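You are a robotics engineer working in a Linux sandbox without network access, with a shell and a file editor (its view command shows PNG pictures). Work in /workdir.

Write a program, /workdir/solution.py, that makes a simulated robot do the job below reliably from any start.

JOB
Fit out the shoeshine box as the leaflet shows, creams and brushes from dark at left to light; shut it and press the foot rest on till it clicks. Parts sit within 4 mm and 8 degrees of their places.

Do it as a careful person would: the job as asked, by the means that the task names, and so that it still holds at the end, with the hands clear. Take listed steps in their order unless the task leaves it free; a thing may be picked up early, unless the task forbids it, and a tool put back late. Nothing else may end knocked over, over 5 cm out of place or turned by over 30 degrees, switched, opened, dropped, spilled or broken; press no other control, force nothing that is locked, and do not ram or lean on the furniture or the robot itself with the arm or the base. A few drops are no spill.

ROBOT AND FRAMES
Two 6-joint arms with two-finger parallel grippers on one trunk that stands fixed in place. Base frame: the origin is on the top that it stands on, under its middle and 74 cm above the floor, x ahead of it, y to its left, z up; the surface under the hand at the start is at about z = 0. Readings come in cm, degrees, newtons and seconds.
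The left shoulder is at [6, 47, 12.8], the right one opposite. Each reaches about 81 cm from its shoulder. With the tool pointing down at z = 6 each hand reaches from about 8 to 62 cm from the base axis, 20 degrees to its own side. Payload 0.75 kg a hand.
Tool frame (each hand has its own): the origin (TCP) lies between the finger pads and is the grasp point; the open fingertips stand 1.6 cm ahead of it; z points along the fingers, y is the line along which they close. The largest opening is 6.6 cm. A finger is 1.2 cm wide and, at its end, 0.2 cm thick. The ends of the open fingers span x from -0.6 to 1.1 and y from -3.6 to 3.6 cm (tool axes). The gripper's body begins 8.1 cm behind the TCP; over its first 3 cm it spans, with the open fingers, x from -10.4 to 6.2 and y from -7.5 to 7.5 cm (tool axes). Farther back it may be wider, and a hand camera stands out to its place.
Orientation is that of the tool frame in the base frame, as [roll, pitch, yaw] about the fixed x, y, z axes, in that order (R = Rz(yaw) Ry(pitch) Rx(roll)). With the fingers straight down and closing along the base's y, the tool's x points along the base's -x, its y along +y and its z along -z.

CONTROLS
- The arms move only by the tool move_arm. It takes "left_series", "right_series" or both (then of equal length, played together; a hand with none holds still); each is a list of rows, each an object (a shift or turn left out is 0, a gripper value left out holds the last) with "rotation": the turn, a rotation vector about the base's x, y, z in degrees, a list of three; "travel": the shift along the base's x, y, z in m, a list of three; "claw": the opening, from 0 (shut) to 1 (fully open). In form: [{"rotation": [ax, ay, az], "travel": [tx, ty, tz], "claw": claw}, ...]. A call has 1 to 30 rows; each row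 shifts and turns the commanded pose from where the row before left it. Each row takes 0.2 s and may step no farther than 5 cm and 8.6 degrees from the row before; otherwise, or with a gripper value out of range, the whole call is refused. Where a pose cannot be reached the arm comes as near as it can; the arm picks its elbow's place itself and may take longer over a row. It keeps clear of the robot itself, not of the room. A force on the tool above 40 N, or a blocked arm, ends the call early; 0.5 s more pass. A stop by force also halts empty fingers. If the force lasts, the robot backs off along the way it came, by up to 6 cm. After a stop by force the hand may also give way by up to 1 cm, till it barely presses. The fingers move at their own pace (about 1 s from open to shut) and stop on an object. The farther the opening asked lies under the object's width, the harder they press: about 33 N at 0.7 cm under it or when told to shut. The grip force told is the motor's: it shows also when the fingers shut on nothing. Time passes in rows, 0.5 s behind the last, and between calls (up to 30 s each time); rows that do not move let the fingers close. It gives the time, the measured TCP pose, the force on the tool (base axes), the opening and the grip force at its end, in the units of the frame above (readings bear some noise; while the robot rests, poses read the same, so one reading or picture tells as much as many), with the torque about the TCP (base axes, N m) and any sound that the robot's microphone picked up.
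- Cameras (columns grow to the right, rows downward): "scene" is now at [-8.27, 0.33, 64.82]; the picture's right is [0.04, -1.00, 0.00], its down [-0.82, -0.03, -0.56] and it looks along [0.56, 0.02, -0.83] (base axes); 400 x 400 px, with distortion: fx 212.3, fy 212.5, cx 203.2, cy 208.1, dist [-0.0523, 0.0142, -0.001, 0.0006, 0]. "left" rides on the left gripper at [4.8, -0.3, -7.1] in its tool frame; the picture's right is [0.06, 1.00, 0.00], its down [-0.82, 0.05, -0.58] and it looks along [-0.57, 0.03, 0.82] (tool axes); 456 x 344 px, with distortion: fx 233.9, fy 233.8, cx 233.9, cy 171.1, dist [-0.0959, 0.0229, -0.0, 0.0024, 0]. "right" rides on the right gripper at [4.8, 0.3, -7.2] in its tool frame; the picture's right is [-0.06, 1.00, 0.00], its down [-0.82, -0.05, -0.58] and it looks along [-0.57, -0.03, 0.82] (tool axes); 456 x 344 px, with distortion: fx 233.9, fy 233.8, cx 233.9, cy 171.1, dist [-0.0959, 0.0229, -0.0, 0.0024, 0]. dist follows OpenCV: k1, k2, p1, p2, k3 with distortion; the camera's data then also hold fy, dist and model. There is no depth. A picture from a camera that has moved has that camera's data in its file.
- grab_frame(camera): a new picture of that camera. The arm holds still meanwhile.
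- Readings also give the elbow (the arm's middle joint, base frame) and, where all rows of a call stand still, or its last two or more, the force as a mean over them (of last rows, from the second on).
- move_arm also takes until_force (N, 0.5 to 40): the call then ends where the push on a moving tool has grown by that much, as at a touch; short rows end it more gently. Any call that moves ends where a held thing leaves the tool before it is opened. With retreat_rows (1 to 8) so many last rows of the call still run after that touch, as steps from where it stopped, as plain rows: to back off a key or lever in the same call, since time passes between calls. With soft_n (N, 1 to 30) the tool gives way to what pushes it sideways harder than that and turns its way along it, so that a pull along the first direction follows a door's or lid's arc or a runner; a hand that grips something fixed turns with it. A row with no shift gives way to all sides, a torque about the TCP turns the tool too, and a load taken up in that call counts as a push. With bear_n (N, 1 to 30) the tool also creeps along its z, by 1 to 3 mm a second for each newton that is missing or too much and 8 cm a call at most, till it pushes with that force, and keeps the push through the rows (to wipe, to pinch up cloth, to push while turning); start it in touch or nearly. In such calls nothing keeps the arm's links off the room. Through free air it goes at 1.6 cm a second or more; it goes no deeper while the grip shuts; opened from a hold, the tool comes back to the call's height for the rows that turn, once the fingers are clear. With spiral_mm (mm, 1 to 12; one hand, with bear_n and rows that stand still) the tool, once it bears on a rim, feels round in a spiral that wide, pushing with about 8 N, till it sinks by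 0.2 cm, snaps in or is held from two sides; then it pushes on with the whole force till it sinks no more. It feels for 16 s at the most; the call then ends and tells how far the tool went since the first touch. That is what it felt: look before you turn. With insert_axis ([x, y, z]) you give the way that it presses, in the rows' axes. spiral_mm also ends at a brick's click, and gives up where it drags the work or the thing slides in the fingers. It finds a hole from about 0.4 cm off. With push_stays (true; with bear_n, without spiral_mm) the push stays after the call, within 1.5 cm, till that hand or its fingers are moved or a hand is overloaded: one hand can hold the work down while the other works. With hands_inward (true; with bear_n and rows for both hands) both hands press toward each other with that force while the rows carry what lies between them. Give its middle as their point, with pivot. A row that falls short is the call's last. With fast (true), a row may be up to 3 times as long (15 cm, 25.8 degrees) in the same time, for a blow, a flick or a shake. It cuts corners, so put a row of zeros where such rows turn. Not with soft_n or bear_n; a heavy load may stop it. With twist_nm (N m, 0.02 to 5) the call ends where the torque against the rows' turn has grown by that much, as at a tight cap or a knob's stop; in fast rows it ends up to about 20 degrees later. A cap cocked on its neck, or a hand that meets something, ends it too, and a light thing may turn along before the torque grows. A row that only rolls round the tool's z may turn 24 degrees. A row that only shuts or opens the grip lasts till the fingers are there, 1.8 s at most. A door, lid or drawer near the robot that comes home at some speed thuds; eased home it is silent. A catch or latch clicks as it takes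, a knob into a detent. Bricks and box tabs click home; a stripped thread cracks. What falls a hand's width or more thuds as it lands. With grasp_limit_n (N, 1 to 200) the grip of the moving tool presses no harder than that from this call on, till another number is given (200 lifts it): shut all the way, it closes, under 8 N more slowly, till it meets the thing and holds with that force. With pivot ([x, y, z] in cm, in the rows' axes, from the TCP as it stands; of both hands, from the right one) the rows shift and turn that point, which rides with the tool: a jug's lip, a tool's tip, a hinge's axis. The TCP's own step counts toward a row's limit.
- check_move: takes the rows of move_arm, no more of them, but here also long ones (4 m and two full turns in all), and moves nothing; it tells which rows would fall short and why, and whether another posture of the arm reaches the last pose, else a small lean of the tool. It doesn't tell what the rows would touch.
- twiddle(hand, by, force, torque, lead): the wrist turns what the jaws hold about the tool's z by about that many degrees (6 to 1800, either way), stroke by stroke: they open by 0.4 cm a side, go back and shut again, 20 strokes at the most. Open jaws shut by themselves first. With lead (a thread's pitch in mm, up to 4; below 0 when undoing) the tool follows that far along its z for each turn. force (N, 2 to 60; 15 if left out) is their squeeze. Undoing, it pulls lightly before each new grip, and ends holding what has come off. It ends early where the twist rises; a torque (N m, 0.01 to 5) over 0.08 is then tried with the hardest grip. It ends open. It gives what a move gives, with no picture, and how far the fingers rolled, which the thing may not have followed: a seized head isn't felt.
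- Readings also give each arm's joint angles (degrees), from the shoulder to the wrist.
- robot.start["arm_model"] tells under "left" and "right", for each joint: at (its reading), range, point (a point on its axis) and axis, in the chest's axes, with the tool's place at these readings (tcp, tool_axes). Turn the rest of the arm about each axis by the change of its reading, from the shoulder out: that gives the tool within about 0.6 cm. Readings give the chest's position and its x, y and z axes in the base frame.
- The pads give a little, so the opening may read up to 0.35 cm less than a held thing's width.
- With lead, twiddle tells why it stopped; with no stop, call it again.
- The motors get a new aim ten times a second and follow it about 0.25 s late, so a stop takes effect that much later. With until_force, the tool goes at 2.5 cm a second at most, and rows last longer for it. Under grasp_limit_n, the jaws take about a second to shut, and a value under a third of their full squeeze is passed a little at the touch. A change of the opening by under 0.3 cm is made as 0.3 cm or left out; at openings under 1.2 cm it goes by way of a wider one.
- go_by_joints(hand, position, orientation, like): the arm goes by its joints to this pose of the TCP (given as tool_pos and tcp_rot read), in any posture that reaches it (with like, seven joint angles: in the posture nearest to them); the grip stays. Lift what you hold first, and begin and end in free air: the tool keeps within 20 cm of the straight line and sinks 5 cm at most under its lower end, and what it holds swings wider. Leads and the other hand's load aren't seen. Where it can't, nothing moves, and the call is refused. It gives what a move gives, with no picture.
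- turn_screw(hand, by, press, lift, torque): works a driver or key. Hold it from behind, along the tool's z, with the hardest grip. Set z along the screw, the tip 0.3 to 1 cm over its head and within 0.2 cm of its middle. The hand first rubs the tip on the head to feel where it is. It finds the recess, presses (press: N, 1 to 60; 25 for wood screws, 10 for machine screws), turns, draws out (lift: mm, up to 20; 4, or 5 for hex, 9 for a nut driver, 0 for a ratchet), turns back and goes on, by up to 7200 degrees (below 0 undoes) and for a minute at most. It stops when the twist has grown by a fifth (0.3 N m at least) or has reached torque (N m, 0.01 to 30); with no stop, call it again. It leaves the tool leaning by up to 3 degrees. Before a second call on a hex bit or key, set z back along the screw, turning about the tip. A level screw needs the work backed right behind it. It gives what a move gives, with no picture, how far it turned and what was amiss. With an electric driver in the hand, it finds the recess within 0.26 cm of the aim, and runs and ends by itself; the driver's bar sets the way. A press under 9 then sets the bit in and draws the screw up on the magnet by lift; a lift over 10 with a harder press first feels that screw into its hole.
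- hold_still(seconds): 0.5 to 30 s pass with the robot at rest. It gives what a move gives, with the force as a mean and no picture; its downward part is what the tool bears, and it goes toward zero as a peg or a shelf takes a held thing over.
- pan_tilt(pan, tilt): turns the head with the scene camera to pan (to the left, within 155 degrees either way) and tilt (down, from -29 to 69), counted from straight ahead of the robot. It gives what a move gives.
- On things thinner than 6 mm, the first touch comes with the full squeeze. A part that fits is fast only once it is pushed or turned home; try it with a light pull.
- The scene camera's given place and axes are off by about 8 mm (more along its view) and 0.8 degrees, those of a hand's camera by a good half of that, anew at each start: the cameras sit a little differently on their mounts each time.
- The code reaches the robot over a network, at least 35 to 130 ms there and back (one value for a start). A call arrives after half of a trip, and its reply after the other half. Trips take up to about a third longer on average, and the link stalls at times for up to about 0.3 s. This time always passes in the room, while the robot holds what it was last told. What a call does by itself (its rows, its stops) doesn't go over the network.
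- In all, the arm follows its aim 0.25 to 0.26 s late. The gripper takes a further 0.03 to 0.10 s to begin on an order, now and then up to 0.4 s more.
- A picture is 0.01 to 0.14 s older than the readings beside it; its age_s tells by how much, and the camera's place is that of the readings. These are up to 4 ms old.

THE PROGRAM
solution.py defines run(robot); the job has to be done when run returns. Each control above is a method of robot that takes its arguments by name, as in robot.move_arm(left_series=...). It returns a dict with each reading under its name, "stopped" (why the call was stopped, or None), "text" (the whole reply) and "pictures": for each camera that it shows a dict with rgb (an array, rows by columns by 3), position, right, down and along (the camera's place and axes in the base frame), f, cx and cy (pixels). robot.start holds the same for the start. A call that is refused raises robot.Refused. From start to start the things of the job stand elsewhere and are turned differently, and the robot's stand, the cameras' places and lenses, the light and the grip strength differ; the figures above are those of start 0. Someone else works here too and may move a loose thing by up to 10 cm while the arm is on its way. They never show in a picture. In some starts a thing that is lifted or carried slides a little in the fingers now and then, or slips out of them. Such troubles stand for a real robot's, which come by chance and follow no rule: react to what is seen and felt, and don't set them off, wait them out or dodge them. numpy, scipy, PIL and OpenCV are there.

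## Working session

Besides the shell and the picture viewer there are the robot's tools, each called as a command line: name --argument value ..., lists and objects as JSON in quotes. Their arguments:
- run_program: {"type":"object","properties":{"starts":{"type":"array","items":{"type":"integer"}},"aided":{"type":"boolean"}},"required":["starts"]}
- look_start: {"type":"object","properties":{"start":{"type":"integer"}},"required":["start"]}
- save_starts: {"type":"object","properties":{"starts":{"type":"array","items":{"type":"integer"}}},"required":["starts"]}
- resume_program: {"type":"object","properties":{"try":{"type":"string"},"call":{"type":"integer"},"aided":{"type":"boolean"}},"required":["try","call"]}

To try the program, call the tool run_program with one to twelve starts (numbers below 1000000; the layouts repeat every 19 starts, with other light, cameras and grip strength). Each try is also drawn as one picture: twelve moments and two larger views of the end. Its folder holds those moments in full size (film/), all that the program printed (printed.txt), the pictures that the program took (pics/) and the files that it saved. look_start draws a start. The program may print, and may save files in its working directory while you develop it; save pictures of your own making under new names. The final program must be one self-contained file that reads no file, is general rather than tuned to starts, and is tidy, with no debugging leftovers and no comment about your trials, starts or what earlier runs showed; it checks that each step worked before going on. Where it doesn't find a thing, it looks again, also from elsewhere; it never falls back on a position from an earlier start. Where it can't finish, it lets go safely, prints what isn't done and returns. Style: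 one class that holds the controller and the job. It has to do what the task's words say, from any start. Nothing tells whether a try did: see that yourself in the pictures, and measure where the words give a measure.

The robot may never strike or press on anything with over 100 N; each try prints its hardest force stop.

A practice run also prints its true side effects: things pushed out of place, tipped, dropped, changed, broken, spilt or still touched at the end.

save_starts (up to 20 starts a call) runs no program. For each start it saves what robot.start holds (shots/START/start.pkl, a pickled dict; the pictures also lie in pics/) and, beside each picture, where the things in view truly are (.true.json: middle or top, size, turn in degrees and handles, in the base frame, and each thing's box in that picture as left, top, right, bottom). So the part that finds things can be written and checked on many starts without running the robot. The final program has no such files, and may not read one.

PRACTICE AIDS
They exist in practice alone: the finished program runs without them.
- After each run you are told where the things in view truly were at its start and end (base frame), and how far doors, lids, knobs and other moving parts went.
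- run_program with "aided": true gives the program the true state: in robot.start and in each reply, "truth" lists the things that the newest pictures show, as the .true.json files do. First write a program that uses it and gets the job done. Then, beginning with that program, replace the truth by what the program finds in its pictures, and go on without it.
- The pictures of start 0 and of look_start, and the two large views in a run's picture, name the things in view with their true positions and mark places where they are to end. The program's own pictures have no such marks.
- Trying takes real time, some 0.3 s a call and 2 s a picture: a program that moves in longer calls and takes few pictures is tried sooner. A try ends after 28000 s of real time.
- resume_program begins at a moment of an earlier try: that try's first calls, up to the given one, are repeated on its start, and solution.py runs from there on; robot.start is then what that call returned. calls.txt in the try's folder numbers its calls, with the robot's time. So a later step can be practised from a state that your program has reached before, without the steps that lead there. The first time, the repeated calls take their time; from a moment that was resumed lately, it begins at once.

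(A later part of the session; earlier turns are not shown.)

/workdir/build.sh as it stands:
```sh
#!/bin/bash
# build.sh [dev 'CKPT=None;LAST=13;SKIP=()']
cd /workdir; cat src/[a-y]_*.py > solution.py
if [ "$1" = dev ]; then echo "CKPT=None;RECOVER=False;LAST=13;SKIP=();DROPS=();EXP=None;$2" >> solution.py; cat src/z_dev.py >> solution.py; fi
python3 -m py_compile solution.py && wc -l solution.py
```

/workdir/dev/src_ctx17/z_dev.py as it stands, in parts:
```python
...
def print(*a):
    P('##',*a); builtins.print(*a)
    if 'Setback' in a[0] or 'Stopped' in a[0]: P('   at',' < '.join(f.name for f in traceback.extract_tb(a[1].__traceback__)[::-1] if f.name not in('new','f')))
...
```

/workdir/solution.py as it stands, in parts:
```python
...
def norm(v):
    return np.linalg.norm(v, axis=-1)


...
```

```bash
cd /workdir && cat src/h_skill.py
```

```text
    # -------------------------------------------------------------- planning

    def seat_of(self, step):
        _, support, place = STEPS[step]
        return self.place_of(self.thing(support)) @ place

    def rise_for(self, step):
        """How high over its seat a part is clear of the box."""
        kind, _, place = STEPS[step]
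        return 9.6 - place[2, 3] if place[2, 3] < 1 else HANDLING[kind].gate + 2.2

    def lift_for(self, thing, T):
        """How far a part is lifted straight up from a pose: out of its stand, or out of the box."""
        box = self.thing("box")
        inside = (np.abs(apply(inv(self.place_of(box)) @ T, thing.body.centre)[0]) < box.body.half)[:2].all()
        return max(3.2, 10.5 - apply(T, thing.body.corners)[:, 2].min()) if inside else 3.2

    def whim(self, shape_of):
        """Random extra costs, so that a step that went wrong is tried in another way."""
        return self.random.uniform(0, 0.4 * self.setbacks, np.shape(shape_of))

    def placing(self, arm, thing, step, grips, widths):
        return placing_cost(arm, thing.kind, self.seat_of(step), self.rise_for(step), grips, widths,
                            self.bodies(thing))

    def way_costs(self, thing, step, starts):
        """For each arm and grasp: the cost of starting with it and getting the part to its seat."""
        table, copies = grasps(thing.kind), len(HANDLING[thing.kind].turns)
        latest = [self.placing(arm, thing, step, table.poses, table.widths)[0] + table.costs for arm in self.arms]
        totals = starts + np.tile(latest, copies)
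        for passes in range(1, 4):
            if totals.min() < starts.min() + passes * HANDOVER_COST + 0.5:
                break
            latest = [relay_cost(thing.kind, costs) for costs in latest[::-1]]
            totals = np.minimum(totals, starts + np.tile(latest, copies))
        return totals + self.whim(totals)

    def plan_pick(self, thing, step, T):
        """The arm and the grasp with which a part gets from a pose to a step's seat, if any, most easily."""
        table, lift = all_grasps(thing.kind), self.lift_for(thing, T)
        costs, tools = zip(*(picking_cost(arm, T @ table.poses, table.widths, self.bodies(thing), lift)
                             for arm in self.arms))
        costs = np.array(costs)
        totals = costs + table.costs + self.whim(costs) if step is None else self.way_costs(thing, step, costs)
        side, k = np.unravel_index(totals.argmin(), totals.shape)
        return SimpleNamespace(cost=totals.min(), thing=thing, arm=self.arms[side], grip=table.poses[k],
                               width=table.widths[k], tool=inv(T) @ tools[side][k], lift=lift)

    def plan_handover(self, thing, step):
        """Where the other hand takes over the held part, and with which grasp."""
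        table, giver, grip = all_grasps(thing.kind), thing.parent, inv(thing.local)
        sharing = sharing_cost(grip, giver.width, table.poses, table.widths)
        costs = self.way_costs(thing, step, np.array([sharing + (np.inf if arm is giver else 0)
                                                      for arm in self.arms])).min(0)
        places = apply(self.place_of(self.thing("box")), np.array(spots((-6, 1), (-8, 0, 8), (17, 22))))
        best = SimpleNamespace(cost=np.inf)
        for k in varied(table.poses, costs, 20):
            if costs[k] + 0.7 < best.cost:
                extra, part = meeting(thing.body, giver, grip, giver.other, table.poses[k], places, self.bodies(thing))
                if costs[k] + extra < best.cost:
                    best = SimpleNamespace(cost=costs[k] + extra, part=part, thing=thing, arm=giver.other,
                                           grip=table.poses[k], tool=table.poses[k], width=table.widths[k])
        return best

    # ---------------------------------------------------------------- skills

    def take_hold(self, plan):
        """Bring the fingers around a part, shut them, and make sure that they hold it."""
        arm, thing, planned = plan.arm, plan.thing, plan.thing.local

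        def aim(back):
            return backed(self.place_of(thing) @ plan.tool, back)

        self.set_opening(arm, self.opening_for(aim(0), plan.width, self.obstacles(arm, thing)))
        self.travel(arm, solve(arm, aim(STANDOFF)))
        if not self.is_arm(thing.parent):
            self.look(self.head)
        for back in (STANDOFF / 2, 0):
            self.loosen(thing, lying(thing.body, self.place_of(thing), (0.1, 0.1, 0.03, 0.3, 0.3, 0.8)))
            self.look(arm.eye, thing)
            self.check_scene()
            if self.is_arm(thing.parent) and has_slid(thing, planned, 1.6):
                raise RuntimeError(f"the {thing.kind} has slid in the fingers")
            self.glide(arm, aim(back))
        bite = apply(self.place_of(thing), thing.body.corners)[:, 2].max() - apply(aim(0), TIP)[0, 2]
        for allowed in (1.8, 1.0, 0.7):
            error = (apply(aim(0), PINCH) - apply(arm.pose, PINCH))[0]
            if norm(error) > allowed:
                self.glide(arm, backed(arm.pose, STANDOFF / 2))
                raise RuntimeError(f"the fingers do not get around the {thing.kind}")
            if norm(error) > 0.22:
                self.nudge(arm, 0.8 * error)
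        if bite < 0.4 and thing.parent is None:  # a flat thing is taken with the fingertips resting beside it
            self.nudge(arm, -0.6 * Z)
        held = inv(arm.pose) @ self.place_of(thing)
        self.set_opening(arm, 0)
        if not max(plan.width - 0.5, 0.12) < arm.width < plan.width + 0.4:
            self.set_opening(arm, min(max(plan.width, arm.width) + 1, WIDEST))
            raise RuntimeError(f"the fingers missed the {thing.kind}")
        return held

    def attach(self, plan, held):
        """The pads have centred the part and turned it square to them."""
        arm, thing = plan.arm, plan.thing
        middle, closing = apply(held @ plan.grip, PINCH)[0], (held @ plan.grip)[:3, 1]
        square = motion(np.r_[0, 0, 0, np.degrees(np.cross(closing, Y))])
        thing.local = shifted(square @ shifted(held, -middle), middle * (1, 0, 1))
        self.reset(thing, arm, thing.local, in_hand(thing, 0.12, 2, 0.7))
        arm.held, arm.grip_width, self.clicked = thing, arm.width, False

    def handiest(self, kind, step=None):
        """The cheapest plan for any of the loose parts of a kind."""
        loose = [thing for thing in self.things if thing.kind == kind and thing.step is None]
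        return min((self.plan_pick(thing, step, self.place_of(thing)) for thing in loose), key=lambda plan: plan.cost)

    def fetch(self, step):
        """Take a part for a step; if it lies awkwardly, it is first set down elsewhere."""
        kind = STEPS[step][0]
        plan = self.handiest(kind, step)
        if plan.cost >= HANDLING[kind].awkward:
            self.set_down(self.pick_up(self.handiest(kind), step).parent, step)
            self.recover()
            plan = self.handiest(kind, step)
        return self.pick_up(plan, step)

    def pick_up(self, plan, step):
        self.reached_for = plan.thing
        if np.isinf(plan.cost):
            raise RuntimeError(f"no way to get the {plan.thing.kind} to its place")
        self.park(plan.arm.other)
        self.attach(plan, self.take_hold(plan))
        self.reached_for = None
        self.lift(plan.arm, plan.lift)
        self.look(plan.arm.eye, plan.thing)
        if plan.thing.quality == 0:
            self.lift(plan.arm, 5)
            self.watch(plan.thing, step, [self.place_of(plan.thing)])
        return plan.thing

    def carry(self, arm, target):
        """Bring the held part to a pose; it may slide in the fingers on the way."""
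        self.travel(arm, solve(arm, target @ inv(arm.held.local)))
        self.loosen(arm.held, in_hand(arm.held, 0.2, 2.5, 0.15))

    def hand_over(self, thing, step):
        """Pass a part to the other hand, unless it is seen to have slid in the fingers."""
        giver, planned, plan = thing.parent, thing.local, self.plan_handover(thing, step)
        if np.isinf(plan.cost):
            self.set_down(giver, step)
            raise RuntimeError(f"no way to hand over the {thing.kind}")
        self.park(plan.arm)
        self.carry(giver, plan.part)
        self.look(giver.eye, thing)
        if self.setbacks or not thing.quality:
            self.watch(thing, step, [plan.part])
        if has_slid(thing, planned):
            return
        self.attach(plan, self.take_hold(plan))
        giver.held = None
        self.set_opening(giver, max(giver.width + 1.3, 1.5))
        self.glide(giver, backed(giver.pose, STANDOFF))
        self.look(giver.eye, thing)
        self.park(giver)

    def set_down(self, arm, step=None):
        """Put the held part on a free patch of the board, from where it can be taken to its seat."""
        thing, count, board = arm.held, 10000, self.place_of(self.thing("board"))
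        places = apply(board, self.random.uniform((-11, -37, 0.2), (11, 37, 1.5), (count, 3))) + BOARD_TOP * Z
        parts = pose(turn(2, self.random.uniform(0, 360, count))) @ self.random.choice(rests_of(thing.kind), count)
        parts = shifted(parts, places)
        tools, obstacles = parts @ inv(thing.local), self.bodies(thing) + [(BESIDE_BOARD, board)]
        overhang = (np.abs(apply(inv(board) @ parts, thing.body.corners)) - SHAPES["board"].half)[..., :2].max((1, 2))
        costs = (strain(clearance(obstacles[2:], parts, outline(thing.body, 40), 4), 0.7, 4)
                 + reach_cost(arm, [tools, shifted(tools, 6 * Z)], arm.width + 1, obstacles, (0.1, 0.8))
                 + 3 * places[:, 2] - parts[:, 2, 2] + 0.4 * np.maximum(overhang, 0))
        costs[np.argsort(costs)[300:]] = np.inf
        left = np.isfinite(costs)
        costs[left] += strain(gap_between(obstacles[2:-1], thing.body, parts[left], 2), 0.7, 2)
        choices = varied(tools, costs, 10, 9)
        if not len(choices):
            raise RuntimeError(f"no room to set down the {thing.kind}")
        if step is not None:
            costs[choices] += [2 * min(self.plan_pick(thing, step, T).cost, 20) for T in parts[choices]]
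        best = choices[costs[choices].argmin()]
        self.park(arm.other)
        self.carry(arm, shifted(parts[best], 6 * Z))
        self.glide(arm, tools[best])
        arm.held = None
        self.forget(thing)
        self.set_opening(arm, min(arm.width + 1.3, WIDEST))
        self.lift(arm, 6)

    def watch_posts(self, arm, thing, parts):
        """Poses for the free hand, the best first, from which its camera tells most about a held part."""
        hands = [(body, T @ inv(thing.local)) for T in parts
                 for body in (fingers_shape(round(arm.other.width + 1, 1)), link_shape(PALM))]
        obstacles = (self.obstacles(arm) + hands + [(thing.body, T) for T in parts]
                     + [(BESIDE_BOARD, self.place_of(self.thing("board")))])
        tools = viewpoints(arm.eye.local, apply(parts[0], thing.body.centre * 0.5)[0],
                           norm(thing.body.half) * 0.6 + np.array([13, 17, 22]), (25, 40, 55, 68))
        cost = reach_cost(arm, [tools.reshape(-1, 4, 4)], WIDEST, obstacles, (2.5, 4.5)).reshape(tools.shape[:2])
        cost += 0.002 * norm(solve(arm, tools) - arm.angles) + self.whim(cost)
        tools, cost = tools[np.arange(len(cost)), cost.argmin(1)], cost.min(1)
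        scene, choices = self.bodies(thing) + hands[:2], varied(tools, cost, 30, 5)
        slopes = np.vstack([adjoint(at(*-corner))[:3] for corner in foot_corners(thing.body)])
        known = np.linalg.inv(in_hand(thing, 0.3, 3, 1.5))
        totals = np.full(len(cost), np.inf)
        for k in choices:
            W = inv(tools[k] @ arm.eye.local)
            others = [(body, W @ T) for body, T in scene] + [(fingers_shape(WIDEST), inv(arm.eye.local))]
            edges = trace(arm.lens, thing.body, W @ parts[0], others)
            doubt = np.linalg.inv(known + (edges.jacobian.T * np.minimum(edges.length * 0.02, 0.2)) @ edges.jacobian)
            totals[k] = cost[k] + 15 * np.sqrt(np.trace(slopes @ doubt @ slopes.T) / 4)
        return tools[varied(tools, totals, 4, 12)]

    def watch(self, thing, step, parts):
        """Look at a held part from the side; the free hand stays where it can follow it to some poses."""
        arm = thing.parent
        self.set_opening(arm.other, WIDEST)
        for tool in self.watch_posts(arm.other, thing, parts):
            if self.route_to(arm.other, solve(arm.other, tool)) is not None:
                self.travel(arm.other, solve(arm.other, tool))
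                self.look_with_both(arm, thing)
                if thing.quality:
                    return
        self.set_down(arm, step)
        raise RuntimeError(f"the {thing.kind} is not to be made out in the fingers")

    def look_with_both(self, arm, thing):
        """Look from the side and from the hand that has the part; the view from the side counts."""
        self.look(arm.other.eye, thing, keen=True)
        quality, seen = thing.quality, thing.local
        self.look(arm.eye, thing)
        if quality is not None:
            thing.quality = quality
            if arm.held and has_slid(thing, seen):
                self.look(arm.other.eye, thing, keen=True)

    def jostle(self, thing):
        """A held part has touched its seat: it may have turned in the fingers, bent the arm and shoved the box."""
        self.loosen(thing, in_hand(thing, 0.05, 2))
        self.loosen(thing.parent, np.diag(0.3 * DRIFT))
        self.loosen(self.thing("box"), spread((0.15, 0.15, 0, 0, 0, 0.6)))

    def heights(self, thing, step):
        """How high over its seat the corners of a part's foot are."""
        return apply(inv(self.seat_of(step)) @ self.place_of(thing), foot_corners(thing.body))[:, 2]

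    def aim(self, thing, step, release, height):
        """The tool pose that holds a part at a height over its seat."""
        return self.seat_of(step) @ shifted(release, (height - release[2, 3]) * Z) @ inv(thing.local)

    def release_for(self, thing, step):
        """The pose, on its seat, in which the hand can let go of a part as it holds it, or None."""
        arm = thing.parent
        cost, release = self.placing(arm, thing, step, inv(thing.local)[None], np.array([arm.width + 0.1]))
        return release[0] if np.isfinite(cost[0]) else None

    def deliver(self, thing, step):
        """Get a held part onto its seat, by way of the other hand if need be."""
        put_in = self.work_in if HANDLING[thing.kind].gate else self.lower
        for _ in range(7):
            release = self.release_for(thing, step)
            if release is None:
                self.hand_over(thing, step)
            elif self.line_up(thing, step, release) and put_in(thing, step, release):
                return self.let_go(thing, step, release)
        self.set_down(thing.parent, step)
        raise RuntimeError(f"no good hold on the {thing.kind}")
< truncated lines 271-280 >
... def line_up(self, thing, step, release):
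        """Bring a part over its seat under both cameras; False if it has slid too far in the fingers."""
        arm, rules, rise, drop = thing.parent, HANDLING[thing.kind], self.rise_for(step), release[2, 3]
        inward = np.sign(inv(STEPS[step][2])[1, 3]) * Y
        entry = min((shifted(release @ at(yaw=askew), shift * inward) for shift, askew in rules.entries),
                    key=lambda T: posture_cost(solve(arm, self.aim(thing, step, T, rise))))
        planned = thing.local
        self.park(arm.other)
        self.carry(arm, self.aim(thing, step, entry, rise) @ thing.local)
        self.watch(thing, step, [self.seat_of(step) @ shifted(release, (height - drop) * Z)
                                 for height in (max(rules.gate, drop) + 1, drop, rise)])
        self.check_scene()
        if not self.still_fits(thing, step, release, planned):
            return False
        if norm(twist(inv(self.place_of(thing)) @ self.seat_of(step) @ entry) / (0.4, 0.4, np.inf, 2, 2, 5)) > 1:
            self.glide(arm, self.aim(thing, step, entry, rise - 0.5))
        if np.any(rules.entries):
            self.glide(arm, self.aim(thing, step, entry, rules.gate + 1.4))
        return True

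    def lower(self, thing, step, release):
        """Lower a part that has room around its seat; False if it has slid too far in the fingers."""
        arm, drop, planned = thing.parent, release[2, 3], thing.local
        for height in (4, 1.3):
            self.glide(arm, self.aim(thing, step, release, drop + height))
            self.look_with_both(arm, thing)
            if not self.still_fits(thing, step, release, planned):
                return self.withdraw(thing, step)
        overhang = apply(self.place_of(thing), thing.body.centre) - apply(arm.pose, PINCH)
        self.settle(arm, shifted(self.aim(thing, step, release, drop + 0.1), SWING * overhang[0] * (1, 1, 0)))
        return True

    def withdraw(self, thing, step):
        """Lift a held part clear of its seat again."""
        self.lift(thing.parent, max(self.rise_for(step) - self.heights(thing, step).min(), 1))
        self.loosen(thing, self.stray(thing))
        self.look_with_both(thing.parent, thing)
        return False

    def work_in(self, thing, step, release):
        """Get a part into its groove or hole, or False if it slides; further tries aim a little to the side."""
        planned = thing.local
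        for attempt in range(4):
            aside = turn(2, self.random.uniform(0, 360)) @ X * 0.06 * attempt
            if self.feel_in(thing, step, shifted(release, aside)):
                return True
            if self.tilt(thing, step, release) > 8 or not self.still_fits(thing, step, release, planned):
                return self.withdraw(thing, step)
        self.withdraw(thing, step)
        raise RuntimeError(f"the {thing.kind} does not go in")

    def tilt(self, thing, step, release):
        return angle_between(self.place_of(thing)[:3, 2], (self.seat_of(step) @ release)[:3, 2])

    def feel_in(self, thing, step, release):
        """Wiggle a part down under a light push; tells whether it went in."""
        arm, gate, drop = thing.parent, HANDLING[thing.kind].gate, release[2, 3]
        self.glide(arm, self.aim(thing, step, release, gate + 1.5))
        self.look_with_both(arm, thing)
        if self.tilt(thing, step, release) > 8:
            return False
        self.glide(arm, self.aim(thing, step, release, gate + 1.0))
        self.nudge(arm, (self.aim(thing, step, release, gate + 0.6) - arm.pose)[:3, 3] * 0.7)
        push, stalls, inside, heights = 0.0, 0, False, self.heights(thing, step)
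        while stalls < (2 if inside else 5) and not (inside and heights.mean() < drop + 0.35):
            depth = min(PUSH, max(heights.mean() - drop, 0) + (0.2 if inside else 0.8))
            twirl = min(stalls, 2) * (-1) ** stalls * np.degrees(0.06 / max(*thing.body.half[:2], 2))
            self.wiggle(arm, self.aim(thing, step, release, heights.mean() - depth + push), twirl)
            progress = heights.mean() - self.heights(thing, step).mean()
            push, stalls = max(depth - progress, 0), stalls + (progress < 0.3)
            if not inside and (self.heights(thing, step).max() < gate + 0.35 or progress < 0.3):
                self.jostle(thing)
                self.look_with_both(arm, thing)
                if self.tilt(thing, step, release) > 8 or not thing.quality and stalls > 2:
                    return False
            heights = self.heights(thing, step)
            wedged = stalls > 1 and heights.max() < gate - 0.35 and heights.min() < gate - 1.2
            inside |= bool(thing.quality) and (heights.max() < max(gate - 0.65, 0.25) or wedged)
        if push > heights.mean() - drop + 0.3:
            self.nudge(arm, (push - heights.mean() + drop) * Z)
        self.jostle(thing)
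        return inside

    def unsettle(self, thing, home=False):
        """A part that has been let go may have shifted; one in a groove or hole may stick, but stays once home."""
        if HANDLING[thing.kind].gate:
            self.loosen(thing, (0.05 if home else 1) * spread((0.15, 0.15, 0.4, 1.5, 1.5, 1.5)))
        else:
            self.loosen(thing, spread((0.2, 0.2, 0.03, 0.3, 0.3, 2)))

    def let_go(self, thing, step, release):
        """Open the fingers and lift them clear; the part is expected to sink onto its seat."""
        arm, (_, support, place) = thing.parent, STEPS[step]
        clear = self.aim(thing, step, release, self.rise_for(step))
        local = inv(self.seat_of(step)) @ self.place_of(thing)
        slack = at(*local[:2, 3], 0, np.degrees(np.arctan2(local[1, 0], local[0, 0])))
        seated = place if HANDLING[thing.kind].gate else place @ slack
        opening = self.opening_for(arm.pose, arm.width + 0.1, self.bodies(thing))
        arm.held, thing.step = None, step
        self.reset(thing, self.thing(support), seated, np.zeros((6, 6)))
        self.unsettle(thing)
        self.set_opening(arm, opening)
        self.lift(arm, (clear - arm.pose)[2, 3])
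        self.look_with_both(arm, thing)

    def point_at(self, thing, spot, depth):
        """Bring shut fingertips just over a spot of a thing; gives the arm, which has room to push this deep."""
        leans = turn(2, np.arange(0, 360, 20))[:, None] @ turn(1, 180 - np.arange(0, 50, 7))
        leans = (leans.reshape(-1, 1, 3, 3) @ turn(2, np.arange(0, 360, 30))).reshape(-1, 3, 3)
        tools = pose(leans, apply(self.place_of(thing), spot)[0]) @ at(*-TIP)
        costs = np.array([reach_cost(arm, [shifted(tools, h * Z) for h in (0.8, 4)], 1, self.bodies(thing), (0.1, 1))
                          + posture_cost(solve(arm, shifted(tools, -depth * Z))) for arm in self.arms])
        costs += 0.05 * angle_between(leans[:, :, 2], -Z) + self.whim(costs)
        if np.isinf(costs.min()):
            raise RuntimeError(f"no way to press on the {thing.kind}")
        side, k = np.unravel_index(costs.argmin(), costs.shape)
        arm, tool = self.arms[side], inv(self.place_of(thing)) @ tools[k]
        self.draw_back(arm)
        self.park(arm.other)
        self.set_opening(arm, 2)
        self.travel(arm, solve(arm, shifted(self.place_of(thing) @ tool, 4 * Z)))
        self.look(arm.eye, thing)
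        self.set_opening(arm, 0)
        for height in (1.5, 0.5):
            self.glide(arm, shifted(self.place_of(thing) @ tool, height * Z))
        return arm

    def press(self, thing, spot, depth):
        """Push straight down on a spot of a thing, till it clicks or by some depth."""
        arm, pushed = self.point_at(thing, spot, depth), -0.5
        while pushed < depth and not self.clicked:
            self.nudge(arm, -0.5 * Z)
            pushed += 0.5
        self.nudge(arm, (pushed + 4) * Z)
        self.loosen(thing, spread((0.05, 0.05, 0.4, 1.5, 1.5, 0.5)))
        self.loosen(self.thing("box"), spread((0.15, 0.15, 0, 0, 0, 0.6)))

    # --------------------------------------------------------------- the job

    def offset(self, thing, step):
        """The shift of a part's middle from its place on a seat, and its turn."""
        turns = HANDLING[thing.kind].turns
        T = inv(self.seat_of(step)) @ self.place_of(thing) @ turns
        T = T[np.argmax(T[:, 0, 0])]
        T = T @ flip_toward(thing.body, T, at())
        return apply(T, thing.body.centre)[0] - thing.body.centre, twist(T)[3:] * (1, 1, len(turns) == 1)

    def misplacement(self, thing):
        """How far a part is off its seat, as a share of what is allowed."""
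        shift, turned = self.offset(thing, thing.step)
        return max(norm(shift * (1, 1, 0.8)) / (0.45 if HANDLING[thing.kind].gate else 0.3), norm(turned) / 7)

    def part_at(self, step):
        """The part that has been put on a step's seat or has fallen onto it, if any."""
        kind, support, _ = STEPS[step]
        for thing in [thing for thing in self.things if thing.kind == kind and thing.parent is None]:
            shift, turned = self.offset(thing, step)
            if norm(shift[:2]) < 0.8 and shift[2] < max(HANDLING[kind].gate - 0.3, 0.3) and norm(turned) < 12:
                base, thing.step = self.thing(support), step
                self.reset(thing, base, inv(self.place_of(base)) @ thing.local, 0.1 * self.stray(thing))
        return next((thing for thing in self.things if thing.step == step), None)

    def sits_well(self, thing):
        """Whether a part is seen on its seat; if not at once, it is looked at from elsewhere."""
        sights = 0
        for attempt in range(3):
            sights += bool(thing.quality)
            if thing.quality and self.misplacement(thing) < 1:
                return True
            if attempt < 2:
                self.unsettle(thing)
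                self.go_and_see(self.seat_of(thing.step)[:3, 3] + thing.body.centre, thing)
        if not sights:
            self.forget(thing)
            raise RuntimeError(f"the {thing.kind} is not on its seat")
        return self.misplacement(thing) < 1

    def see_home(self, thing):
        """Check a part that has been let go; press it down if it sticks, or if it has to click."""
        well = self.sits_well(thing)
        heights = self.heights(thing, thing.step)
        if thing.kind == "foot rest" and heights.max() < 0.9:
            if not self.clicked:
                self.press(thing, np.array([0, 0, 2.1]), 5.5)
            if not self.clicked:
                raise RuntimeError("the foot rest has not clicked")
            well = True
        elif not well and heights.mean() > 0.3 and heights.max() < HANDLING[thing.kind].gate - 0.1:
            end = foot_corners(thing.body)[heights.argmax()] * (0, 0.5 * ("divider" in thing.kind), 0)
            self.press(thing, end + 2 * thing.body.centre * Z, heights.max() + 1.5)
            thing.quality = None
            well = self.sits_well(thing)
        off = self.misplacement(thing)
        if well or self.setbacks >= 2 * off:
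            return
        if off > 3 or np.isfinite(self.plan_pick(thing, thing.step, self.place_of(thing)).cost):
            thing.step = None
            raise RuntimeError(f"the {thing.kind} does not sit right")

    def inspect(self, steps):
        """Look the parts of some steps over once more; a step whose part has shifted is taken up again."""
        parts, box = [thing for thing in self.things if thing.step in steps], self.place_of(self.thing("box"))
        for thing in parts:
            self.unsettle(thing, home=True)
        for side in (-7, 7):
            self.go_and_see(apply(box, np.array([0, side, 4]))[0])
        self.done -= {thing.step for thing in parts if self.misplacement(thing) > 1.2}

    def do_step(self, step):
        thing = self.part_at(step)
        if thing is None:
            held = [arm.held for arm in self.arms if arm.held]
            thing = held[0] if held else self.fetch(step)
            self.deliver(thing, step)
        self.see_home(thing)
        self.done.add(step)
        if self.inspections and self.done >= set(self.inspections[0]):
            self.inspect(self.inspections.pop(0))

    def recover(self):
        """Get the hands clear and find out where things are."""
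        if len(self.things) == 1:
            self.raise_arms()
        for arm in sorted(self.arms, key=lambda each: each.held is not None):
            self.draw_back(arm)
        for arm in sorted(self.arms, key=lambda each: each.held is not None):
            self.park(arm)
        if not self.surveyed:
            return self.survey()
        for thing in self.things[1:]:
            if thing.step is None:
                self.loosen(thing, 0.1 * self.stray(thing))
        if self.reached_for:
            self.forget(self.reached_for)
            self.reached_for = None
        self.look(self.head)
        self.take_stock()

    def work(self):
        in_order = False
        while len(self.done) < len(STEPS):
            try:
                if not in_order or self.in_doubt():
                    self.recover()
                in_order = False
                self.do_step(min(set(range(len(STEPS))) - self.done))
                in_order, self.setbacks = True, 0
            except self.troubles as trouble:
                print("Setback:", trouble)
                in_order, self.setbacks = False, self.setbacks + 1
                if self.setbacks > SETBACKS:
                    return

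    def withdraw_hands(self):
        """Set down whatever is still held, and bring both hands clear."""
        for _ in range(3):
            try:
                for arm in self.arms:
                    self.draw_back(arm)
                for arm in self.arms:
                    if arm.held:
                        self.set_down(arm)
                        self.draw_back(arm)
                for arm in self.arms:
                    self.park(arm)
                return
            except self.troubles as trouble:
                print("Setback:", trouble)

    def report(self):
        offsets = {thing.step: self.offset(thing, thing.step) for thing in self.things
                   if thing.step in self.done and not thing.parent.lost and self.misplacement(thing) < 1.3}
        for step, (kind, _, _) in enumerate(STEPS):
            if step not in offsets:
                print(f"Not done: the {kind} is not in its place.")
        if len(offsets) == len(STEPS):
            shifts, turns = np.array([offsets[step] for step in range(len(STEPS))]).swapaxes(0, 1)
            measures = {"mm aside": 10 * norm(shifts[:, :2]), "mm high": 10 * shifts[:, 2], "degrees": norm(turns)}
            print("Done. The worst offsets seen: " + ", ".join(
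                f"{values.max():.1f} {name} ({STEPS[values.argmax()][0]})" for name, values in measures.items()))

    def run(self):
        self.work()
        self.withdraw_hands()
        self.report()


def run(robot):
    ShoeshineJob(robot).run()
```

```bash
cd /workdir && ./build.sh dev 'LAST=-1' && tail -3 build.sh
```

```text
2541 solution.py
cd /workdir; cat src/[a-y]_*.py > solution.py
if [ "$1" = dev ]; then echo "CKPT=None;RECOVER=False;LAST=13;SKIP=();DROPS=();EXP=None;$2" >> solution.py; cat src/z_dev.py >> solution.py; fi
python3 -m py_compile solution.py && wc -l solution.py
```

run_program --starts '[5,10,77,80,81,85,99,503]' --aided true

```text
start 5: the program ran to its end; ended at 64 s after 27 calls; force stops 0; side effects: none; picture: runs/058_start5/film.png
truly, at the start (base frame, cm): long divider middle [63.0, -1.0, 2.9], turned 90.0 degrees; short divider middle [39.0, 21.0, 2.9], turned 90.0 degrees; short divider middle [39.0, 26.0, 2.9], turned 90.0 degrees; short divider middle [39.0, 31.0, 2.9], turned 90.0 degrees; black shoe cream middle [49.0, 30.5, 3.5], turned 90.0 degrees; brown shoe cream middle [49.0, 38.5, 3.5], turned 90.0 degrees; white shoe cream middle [49.0, 22.5, 3.5], turned 90.0 degrees; black shine brush middle [63.2, 37.5, 2.6], turned 90.0 degrees; cream shine brush middle [56.0, 37.5, 2.6], turned 90.0 degrees; round dauber middle [56.5, 21.0, 5.5], turned 90.0 degrees; round dauber middle [56.5, 27.0, 5.5], turned 90.0 degrees; shoe horn middle [39.0, 39.0, 6.2], turned 90.0 degrees; shoeshine lid middle [50.5, -29.8, 3.7], turned 180.0 degrees; foot rest middle [63.3, 23.1, 2.3], turned 90.0 degrees; shoeshine box leaflet middle [20.6, 4.3, 13.3], turned 86.0 degrees; shoeshine box middle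 [47.0, -0.2, 4.6], turned 90.0 degrees
truly, at the end (base frame, cm): long divider middle [63.0, -1.0, 2.9], turned 90.0 degrees; short divider middle [39.0, 21.0, 2.9], turned 90.0 degrees; short divider middle [39.0, 26.0, 2.9], turned 90.0 degrees; short divider middle [39.0, 31.0, 2.9], turned 90.0 degrees; black shoe cream middle [49.0, 30.5, 3.5], turned 90.0 degrees; brown shoe cream middle [49.0, 38.5, 3.5], turned 90.0 degrees; white shoe cream middle [49.0, 22.5, 3.5], turned 90.0 degrees; black shine brush middle [63.2, 37.5, 2.6], turned 90.0 degrees; cream shine brush middle [56.0, 37.5, 2.6], turned 90.0 degrees; round dauber middle [56.5, 21.0, 5.5], turned 90.0 degrees; round dauber middle [56.5, 27.0, 5.5], turned 90.0 degrees; shoe horn middle [39.0, 39.0, 6.2], turned 90.0 degrees; shoeshine lid middle [50.5, -29.8, 3.7], turned 180.0 degrees; foot rest middle [63.3, 23.1, 2.3], turned 90.0 degrees; shoeshine box leaflet middle [20.6, 4.3, 13.3], turned 86.0 degrees; shoeshine box middle [47.0, -0.2, 4.6], turned 90.0 degrees

start 10: the program ran to its end; ended at 81 s after 31 calls; force stops 0; side effects: none; picture: runs/058_start10/film.png
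truly, at the start (base frame, cm): long divider middle [63.0, -1.0, 2.9], turned 90.0 degrees; short divider middle [39.0, 21.0, 2.9], turned 90.0 degrees; short divider middle [39.0, 26.0, 2.9], turned 90.0 degrees; short divider middle [39.0, 31.0, 2.9], turned 90.0 degrees; black shoe cream middle [49.0, 30.5, 3.5], turned 90.0 degrees; brown shoe cream middle [49.0, 38.5, 3.5], turned 90.0 degrees; white shoe cream middle [49.0, 22.5, 3.5], turned 90.0 degrees; black shine brush middle [63.2, 37.5, 2.6], turned 90.0 degrees; cream shine brush middle [56.0, 37.5, 2.6], turned 90.0 degrees; round dauber middle [56.5, 21.0, 5.5], turned 90.0 degrees; round dauber middle [56.5, 27.0, 5.5], turned 90.0 degrees; shoe horn middle [39.0, 39.0, 6.2], turned 90.0 degrees; shoeshine lid middle [50.5, -29.8, 3.7], turned 180.0 degrees; foot rest middle [63.3, 23.1, 2.3], turned 90.0 degrees; shoeshine box leaflet middle [18.6, 2.8, 13.3], turned 88.0 degrees; shoeshine box middle [47.0, -0.2, 4.6], turned 90.0 degrees
truly, at the end (base frame, cm): long divider middle [63.0, -1.0, 2.9], turned 90.0 degrees; short divider middle [39.0, 21.0, 2.9], turned 90.0 degrees; short divider middle [39.0, 26.0, 2.9], turned 90.0 degrees; short divider middle [39.0, 31.0, 2.9], turned 90.0 degrees; black shoe cream middle [49.0, 30.5, 3.5], turned 90.0 degrees; brown shoe cream middle [49.0, 38.5, 3.5], turned 90.0 degrees; white shoe cream middle [49.0, 22.5, 3.5], turned 90.0 degrees; black shine brush middle [63.2, 37.5, 2.6], turned 90.0 degrees; cream shine brush middle [56.0, 37.5, 2.6], turned 90.0 degrees; round dauber middle [56.5, 21.0, 5.5], turned 90.0 degrees; round dauber middle [56.5, 27.0, 5.5], turned 90.0 degrees; shoe horn middle [39.0, 39.0, 6.2], turned 90.0 degrees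; shoeshine lid middle [50.5, -29.8, 3.7], turned 180.0 degrees; foot rest middle [63.3, 23.1, 2.3], turned 90.0 degrees; shoeshine box leaflet middle [18.6, 2.8, 13.3], turned 88.0 degrees; shoeshine box middle [47.0, -0.2, 4.6], turned 90.0 degrees

start 77: the program ran to its end; ended at 62 s after 25 calls; force stops 0; side effects: none; picture: runs/058_start77/film.png
truly, at the start (base frame, cm): long divider middle [63.0, -1.0, 2.9], turned 90.0 degrees; short divider middle [39.0, 21.0, 2.9], turned 90.0 degrees; short divider middle [39.0, 26.0, 2.9], turned 90.0 degrees; short divider middle [39.0, 31.0, 2.9], turned 90.0 degrees; black shoe cream middle [49.0, 30.5, 3.5], turned 90.0 degrees; brown shoe cream middle [49.0, 38.5, 3.5], turned 90.0 degrees; white shoe cream middle [49.0, 22.5, 3.5], turned 90.0 degrees; black shine brush middle [63.2, 37.5, 2.6], turned 90.0 degrees; cream shine brush middle [56.0, 37.5, 2.6], turned 90.0 degrees; round dauber middle [56.5, 21.0, 5.5], turned 90.0 degrees; round dauber middle [56.5, 27.0, 5.5], turned 90.0 degrees; shoe horn middle [39.0, 39.0, 6.2], turned 90.0 degrees; shoeshine lid middle [50.5, -29.8, 3.7], turned 180.0 degrees; foot rest middle [63.3, 23.1, 2.3], turned 90.0 degrees; shoeshine box middle [47.0, -0.2, 4.6], turned 90.0 degrees; shoeshine box leaflet middle [19.6, 9.7, 13.3], turned 87.0 degrees
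truly, at the end (base frame, cm): long divider middle [63.0, -1.0, 2.9], turned 90.0 degrees; short divider middle [39.0, 21.0, 2.9], turned 90.0 degrees; short divider middle [39.0, 26.0, 2.9], turned 90.0 degrees; short divider middle [39.0, 31.0, 2.9], turned 90.0 degrees; black shoe cream middle [49.0, 30.5, 3.5], turned 90.0 degrees; brown shoe cream middle [49.0, 38.5, 3.5], turned 90.0 degrees; white shoe cream middle [49.0, 22.5, 3.5], turned 90.0 degrees; black shine brush middle [63.2, 37.5, 2.6], turned 90.0 degrees; cream shine brush middle [56.0, 37.5, 2.6], turned 90.0 degrees; round dauber middle [56.5, 21.0, 5.5], turned 90.0 degrees; round dauber middle [56.5, 27.0, 5.5], turned 90.0 degrees; shoe horn middle [39.0, 39.0, 6.2], turned 90.0 degrees; shoeshine lid middle [50.5, -29.8, 3.7], turned 180.0 degrees; foot rest middle [63.3, 23.1, 2.3], turned 90.0 degrees; shoeshine box middle [47.0, -0.2, 4.6], turned 90.0 degrees; blue work board middle [50.5, 4.0, 1.6], turned 90.0 degrees

start 80: the program ran to its end; ended at 72 s after 26 calls; force stops 0; side effects: none; picture: runs/058_start80/film.png
truly, at the start (base frame, cm): long divider middle [63.0, -1.0, 2.9], turned 90.0 degrees; short divider middle [39.0, 21.0, 2.9], turned 90.0 degrees; short divider middle [39.0, 26.0, 2.9], turned 90.0 degrees; short divider middle [39.0, 31.0, 2.9], turned 90.0 degrees; black shoe cream middle [49.0, 30.5, 3.5], turned 90.0 degrees; brown shoe cream middle [49.0, 38.5, 3.5], turned 90.0 degrees; white shoe cream middle [49.0, 22.5, 3.5], turned 90.0 degrees; black shine brush middle [63.2, 37.5, 2.6], turned 90.0 degrees; cream shine brush middle [56.0, 37.5, 2.6], turned 90.0 degrees; round dauber middle [56.5, 21.0, 5.5],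 turned 90.0 degrees; round dauber middle [56.5, 27.0, 5.5], turned 90.0 degrees; shoe horn middle [39.0, 39.0, 6.2], turned 90.0 degrees; shoeshine lid middle [50.5, -29.8, 3.7], turned 180.0 degrees; foot rest middle [63.3, 23.1, 2.3], turned 90.0 degrees; shoeshine box middle [47.0, -0.2, 4.6], turned 90.0 degrees; shoeshine box leaflet middle [18.6, 9.5, 13.3], turned 91.0 degrees
truly, at the end (base frame, cm): long divider middle [63.0, -1.0, 2.9], turned 90.0 degrees; short divider middle [39.0, 21.0, 2.9], turned 90.0 degrees; short divider middle [39.0, 26.0, 2.9], turned 90.0 degrees; short divider middle [39.0, 31.0, 2.9], turned 90.0 degrees; black shoe cream middle [49.0, 30.5, 3.5], turned 90.0 degrees; brown shoe cream middle [49.0, 38.5, 3.5], turned 90.0 degrees; white shoe cream middle [49.0, 22.5, 3.5], turned 90.0 degrees; black shine brush middle [63.2, 37.5, 2.6], turned 90.0 degrees; cream shine brush middle [56.0, 37.5, 2.6], turned 90.0 degrees; round dauber middle [56.5, 21.0, 5.5], turned 90.0 degrees; round dauber middle [56.5, 27.0, 5.5], turned 90.0 degrees; shoe horn middle [39.0, 39.0, 6.2], turned 90.0 degrees; shoeshine lid middle [50.5, -29.8, 3.7], turned 180.0 degrees; foot rest middle [63.3, 23.1, 2.3], turned 90.0 degrees; shoeshine box leaflet middle [18.6, 9.5, 13.3], turned 91.0 degrees; shoeshine box middle [47.0, -0.2, 4.6], turned 90.0 degrees

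start 81: the program ran to its end; ended at 69 s after 27 calls; force stops 0; side effects: none; picture: runs/058_start81/film.png
truly, at the start (base frame, cm): long divider middle [63.0, -1.0, 2.9], turned 90.0 degrees; short divider middle [39.0, 21.0, 2.9], turned 90.0 degrees; short divider middle [39.0, 26.0, 2.9], turned 90.0 degrees; short divider middle [39.0, 31.0, 2.9], turned 90.0 degrees; black shoe cream middle [49.0, 30.5, 3.5], turned 90.0 degrees; brown shoe cream middle [49.0, 38.5, 3.5], turned 90.0 degrees; white shoe cream middle [49.0, 22.5, 3.5], turned 90.0 degrees; black shine brush middle [63.2, 37.5, 2.6], turned 90.0 degrees; cream shine brush middle [56.0, 37.5, 2.6], turned 90.0 degrees; round dauber middle [56.5, 21.0, 5.5], turned 90.0 degrees; round dauber middle [56.5, 27.0, 5.5], turned 90.0 degrees; shoe horn middle [39.0, 39.0, 6.2], turned 90.0 degrees; shoeshine lid middle [50.5, -29.8, 3.7], turned 180.0 degrees; foot rest middle [63.3, 23.2, 2.3], turned 90.0 degrees; shoeshine box leaflet middle [20.6, 4.3, 13.3], turned 86.0 degrees; shoeshine box middle [47.0, -0.2, 4.6], turned 90.0 degrees
truly, at the end (base frame, cm): long divider middle [63.0, -1.0, 2.9], turned 90.0 degrees; short divider middle [39.0, 21.0, 2.9], turned 90.0 degrees; short divider middle [39.0, 26.0, 2.9], turned 90.0 degrees; short divider middle [39.0, 31.0, 2.9], turned 90.0 degrees; black shoe cream middle [49.0, 30.5, 3.5], turned 90.0 degrees; brown shoe cream middle [49.0, 38.5, 3.5], turned 90.0 degrees; white shoe cream middle [49.0, 22.5, 3.5], turned 90.0 degrees; black shine brush middle [63.2, 37.5, 2.6], turned 90.0 degrees; cream shine brush middle [56.0, 37.5, 2.6], turned 90.0 degrees; round dauber middle [56.5, 21.0,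 5.5], turned 90.0 degrees; round dauber middle [56.5, 27.0, 5.5], turned 90.0 degrees; shoe horn middle [39.0, 39.0, 6.2], turned 90.0 degrees; shoeshine lid middle [50.5, -29.8, 3.7], turned 180.0 degrees; foot rest middle [63.3, 23.2, 2.3], turned 90.0 degrees; yellow t-shirt middle [32.6, -56.4, 3.2], its own corners (two of the hem, then the upper outer ends) [[41.5, -55.6, 0.2], [34.1, -56.9, 0.1], [28.2, -46.6, 0.1], [38.5, -64.0, 0.1]], the middle of its top edge [23.9, -54.1, 0.2], 22% lying open

start 85: the program ran to its end; ended at 68 s after 27 calls; force stops 0; side effects: none; picture: runs/058_start85/film.png
truly, at the start (base frame, cm): long divider middle [63.0, -1.0, 2.9], turned 90.0 degrees; short divider middle [39.0, 21.0, 2.9], turned 90.0 degrees; short divider middle [39.0, 26.0, 2.9], turned 90.0 degrees; short divider middle [39.0, 31.0, 2.9], turned 90.0 degrees; black shoe cream middle [49.0, 30.5, 3.5], turned 90.0 degrees; brown shoe cream middle [49.0, 38.5, 3.5], turned 90.0 degrees; white shoe cream middle [49.0, 22.5, 3.5], turned 90.0 degrees; black shine brush middle [63.2, 37.5, 2.6], turned 90.0 degrees; cream shine brush middle [56.0, 37.5, 2.6], turned 90.0 degrees; round dauber middle [56.5, 21.0, 5.5], turned 90.0 degrees; round dauber middle [56.5, 27.0, 5.5], turned 90.0 degrees; shoe horn middle [39.0, 39.0, 6.2], turned 90.0 degrees; shoeshine lid middle [50.5, -29.8, 3.7], turned 180.0 degrees; foot rest middle [63.3, 23.1, 2.3], turned 90.0 degrees; shoeshine box leaflet middle [16.7, 3.8, 13.3], turned 87.0 degrees; shoeshine box middle [47.0, -0.2, 4.6], turned 90.0 degrees
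truly, at the end (base frame, cm): long divider middle [63.0, -1.0, 2.9], turned 90.0 degrees; short divider middle [39.0, 21.0, 2.9], turned 90.0 degrees; short divider middle [39.0, 26.0, 2.9], turned 90.0 degrees; short divider middle [39.0, 31.0, 2.9], turned 90.0 degrees; black shoe cream middle [49.0, 30.5, 3.5], turned 90.0 degrees; brown shoe cream middle [49.0, 38.5, 3.5], turned 90.0 degrees; white shoe cream middle [49.0, 22.5, 3.5], turned 90.0 degrees; black shine brush middle [63.2, 37.5, 2.6], turned 90.0 degrees; cream shine brush middle [56.0, 37.5, 2.6], turned 90.0 degrees; round dauber middle [56.5, 21.0, 5.5], turned 90.0 degrees; round dauber middle [56.5, 27.0, 5.5], turned 90.0 degrees; shoe horn middle [39.0, 39.0, 6.2], turned 90.0 degrees; shoeshine lid middle [50.5, -29.8, 3.7], turned 180.0 degrees; foot rest middle [63.3, 23.1, 2.3], turned 90.0 degrees; shoeshine box middle [47.0, -0.2, 4.6], turned 90.0 degrees; blue work board middle [50.5, 4.0, 1.6], turned 90.0 degrees

start 99: the program ran to its end; ended at 83 s after 32 calls; force stops 0; side effects: none; picture: runs/058_start99/film.png
truly, at the start (base frame, cm): long divider middle [63.0, -1.0, 2.9], turned 90.0 degrees; short divider middle [39.0, 21.0, 2.9], turned 90.0 degrees; short divider middle [39.0, 26.0, 2.9], turned 90.0 degrees; short divider middle [39.0, 31.0, 2.9], turned 90.0 degrees; black shoe cream middle [49.0, 30.5, 3.5], turned 90.0 degrees; brown shoe cream middle [49.0, 38.5, 3.5], turned 90.0 degrees; white shoe cream middle [49.0, 22.5, 3.5], turned 90.0 degrees; black shine brush middle [63.2, 37.5, 2.6], turned 90.0 degrees; cream shine brush middle [56.0, 37.5, 2.6], turned 90.0 degrees; round dauber middle [56.5, 21.0, 5.5],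 turned 90.0 degrees; round dauber middle [56.5, 27.0, 5.5], turned 90.0 degrees; shoe horn middle [39.0, 39.0, 6.2], turned 90.0 degrees; shoeshine lid middle [50.5, -29.8, 3.7], turned 180.0 degrees; foot rest middle [63.3, 23.1, 2.3], turned 90.0 degrees; shoeshine box middle [47.0, -0.2, 4.6], turned 90.0 degrees; shoeshine box leaflet middle [18.6, 9.5, 13.3], turned 91.0 degrees
truly, at the end (base frame, cm): long divider middle [63.0, -1.0, 2.9], turned 90.0 degrees; short divider middle [39.0, 21.0, 2.9], turned 90.0 degrees; short divider middle [39.0, 26.0, 2.9], turned 90.0 degrees; short divider middle [39.0, 31.0, 2.9], turned 90.0 degrees; black shoe cream middle [49.0, 30.5, 3.5], turned 90.0 degrees; brown shoe cream middle [49.0, 38.5, 3.5], turned 90.0 degrees; white shoe cream middle [49.0, 22.5, 3.5], turned 90.0 degrees; black shine brush middle [63.2, 37.5, 2.6], turned 90.0 degrees; cream shine brush middle [56.0, 37.5, 2.6], turned 90.0 degrees; round dauber middle [56.5, 21.0, 5.5], turned 90.0 degrees; round dauber middle [56.5, 27.0, 5.5], turned 90.0 degrees; shoe horn middle [39.0, 39.0, 6.2], turned 90.0 degrees; shoeshine lid middle [50.5, -29.8, 3.7], turned 180.0 degrees; foot rest middle [63.3, 23.1, 2.3], turned 90.0 degrees; yellow t-shirt middle [32.6, -56.4, 3.2], its own corners (two of the hem, then the upper outer ends) [[41.4, -55.6, 0.2], [34.1, -56.9, 0.1], [28.1, -46.6, 0.1], [38.5, -64.0, 0.1]], the middle of its top edge [23.9, -54.1, 0.2], 22% lying open; shoeshine box leaflet middle [18.6, 9.5, 13.3], turned 91.0 degrees

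start 503: the program ran to its end; ended at 62 s after 26 calls; force stops 0; side effects: none; picture: runs/058_start503/film.png
truly, at the start (base frame, cm): long divider middle [63.0, -1.0, 2.9], turned 90.0 degrees; short divider middle [39.0, 21.0, 2.9], turned 90.0 degrees; short divider middle [39.0, 26.0, 2.9], turned 90.0 degrees; short divider middle [39.0, 31.0, 2.9], turned 90.0 degrees; black shoe cream middle [49.0, 30.5, 3.5], turned 90.0 degrees; brown shoe cream middle [49.0, 38.5, 3.5], turned 90.0 degrees; white shoe cream middle [49.0, 22.5, 3.5], turned 90.0 degrees; black shine brush middle [63.2, 37.5, 2.6], turned 90.0 degrees; cream shine brush middle [56.0, 37.5, 2.6], turned 90.0 degrees; round dauber middle [56.5, 21.0, 5.5], turned 90.0 degrees; round dauber middle [56.5, 27.0, 5.5], turned 90.0 degrees; shoe horn middle [39.0, 39.0, 6.2], turned 90.0 degrees; shoeshine lid middle [50.5, -29.8, 3.7], turned 180.0 degrees; foot rest middle [63.3, 23.1, 2.3], turned 90.0 degrees; shoeshine box leaflet middle [16.7, 3.8, 13.3], turned 87.0 degrees; shoeshine box middle [47.0, -0.2, 4.6], turned 90.0 degrees
truly, at the end (base frame, cm): long divider middle [63.0, -1.0, 2.9], turned 90.0 degrees; short divider middle [39.0, 21.0, 2.9], turned 90.0 degrees; short divider middle [39.0, 26.0, 2.9], turned 90.0 degrees; short divider middle [39.0, 31.0, 2.9], turned 90.0 degrees; black shoe cream middle [49.0, 30.5, 3.5], turned 90.0 degrees; brown shoe cream middle [49.0, 38.5, 3.5], turned 90.0 degrees; white shoe cream middle [49.0, 22.5, 3.5], turned 90.0 degrees; black shine brush middle [63.2, 37.5, 2.6], turned 90.0 degrees; cream shine brush middle [56.0, 37.5, 2.6], turned 90.0 degrees; round dauber middle [56.5, 21.0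, 5.5], turned 90.0 degrees; round dauber middle [56.5, 27.0, 5.5], turned 90.0 degrees; shoe horn middle [39.0, 39.0, 6.2], turned 90.0 degrees; shoeshine lid middle [50.5, -29.8, 3.7], turned 180.0 degrees; foot rest middle [63.3, 23.1, 2.3], turned 90.0 degrees; shoeshine box leaflet middle [16.7, 3.8, 13.3], turned 87.0 degrees; shoeshine box middle [47.0, -0.2, 4.6], turned 90.0 degrees
```

```bash
cd /workdir && cat > dev/k4.py <<'E'
import glob,re,sys,numpy as np
TRUE={'box':[(47,-.5)],'lid':[(50.5,-29.8)],'long divider':[(63,-1)],'short divider':[(39,21),(39,26),(39,31)],'black cream':[(49,30.5)],'brown cream':[(49,38.5)],'white cream':[(49,22.5)],'black brush':[(63.2,37.5)],'cream brush':[(56,37.5)],'dauber':[(56.5,21),(56.5,27)],'shoe horn':[(39,39)],'foot rest':[(63.3,23.1)]}
for f in sorted(glob.glob('runs/%s_start*/dev.txt'%sys.argv[1])):
    t=open(f).read(); w=(0,''); used=set()
    for k,v in re.findall(r' found (.*?) \[(.*?)\]',t):
        if k in TRUE:
            d=np.linalg.norm(np.array(TRUE[k])-np.array(v.split()[:2],float),axis=1); w=max(w,(round(d.min(),1),k)); used.add((k,d.argmin()))
    print(f,'distinct',len(used),'worst',w,'forgets',len(re.findall(' forget',t)),'setbacks',t.count('Setback'))
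E
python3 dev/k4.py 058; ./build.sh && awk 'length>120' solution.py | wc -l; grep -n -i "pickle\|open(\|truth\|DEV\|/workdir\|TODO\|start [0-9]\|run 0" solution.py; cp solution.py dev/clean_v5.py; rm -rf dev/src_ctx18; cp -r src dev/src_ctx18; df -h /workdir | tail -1
```

```text
runs/058_start10/dev.txt distinct 15 worst (np.float64(0.9), 'long divider') forgets 0 setbacks 0
runs/058_start5/dev.txt distinct 15 worst (np.float64(0.5), 'black brush') forgets 1 setbacks 0
runs/058_start503/dev.txt distinct 15 worst (np.float64(1.0), 'cream brush') forgets 0 setbacks 0
runs/058_start77/dev.txt distinct 15 worst (np.float64(0.4), 'white cream') forgets 0 setbacks 0
runs/058_start80/dev.txt distinct 15 worst (np.float64(1.0), 'long divider') forgets 0 setbacks 0
runs/058_start81/dev.txt distinct 15 worst (np.float64(0.4), 'black brush') forgets 1 setbacks 0
runs/058_start85/dev.txt distinct 15 worst (np.float64(0.9), 'foot rest') forgets 0 setbacks 0
runs/058_start99/dev.txt distinct 15 worst (np.float64(0.7), 'black brush') forgets 0 setbacks 0
2416 solution.py
0
/dev/vda        252G  8.4G   73G  11% /
```

```bash
cd /workdir && grep -h -B3 -A1 " forget" runs/058_start5/dev.txt runs/058_start81/dev.txt | cut -c1-140
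```

```text
 adopt 13 left dauber [56.7 27.3  0.9  0.  -0.  25.3] q0.62 g1.5 sh1.00 sc26
  look 16 right box 0.67 | None None bad: ['cream brush']
  look 18 right box 0.80 | q 0.00 [67.98 -8.53  0.9  -0.   -0.    0.11] bad: ['cream brush']
 forget 18 cream brush [68.  -8.5  0.9 -0.  -0.   0.1]
  look 21 left box 0.77 | q 0.71 [63.8  37.47  0.9  -0.    0.   -0.28] bad: []
--
 adopt 12 left dauber [ 56.9  27.    0.9  -0.   -0.  112.8] q0.56 g2.1 sh1.00 sc28
  look 15 right box 0.60 | None None bad: ['cream brush']
  look 18 left box None | q 0.00 [69.8  13.23  0.91 -0.    0.   -4.45] bad: ['cream brush']
 forget 18 cream brush [69.8 13.2  0.9 -0.   0.  -4.5]
 adopt 18 left foot rest [63.5 23.2  0.9  0.   0.   0.8] q0.57 g2.9 sh1.00 sc89
```

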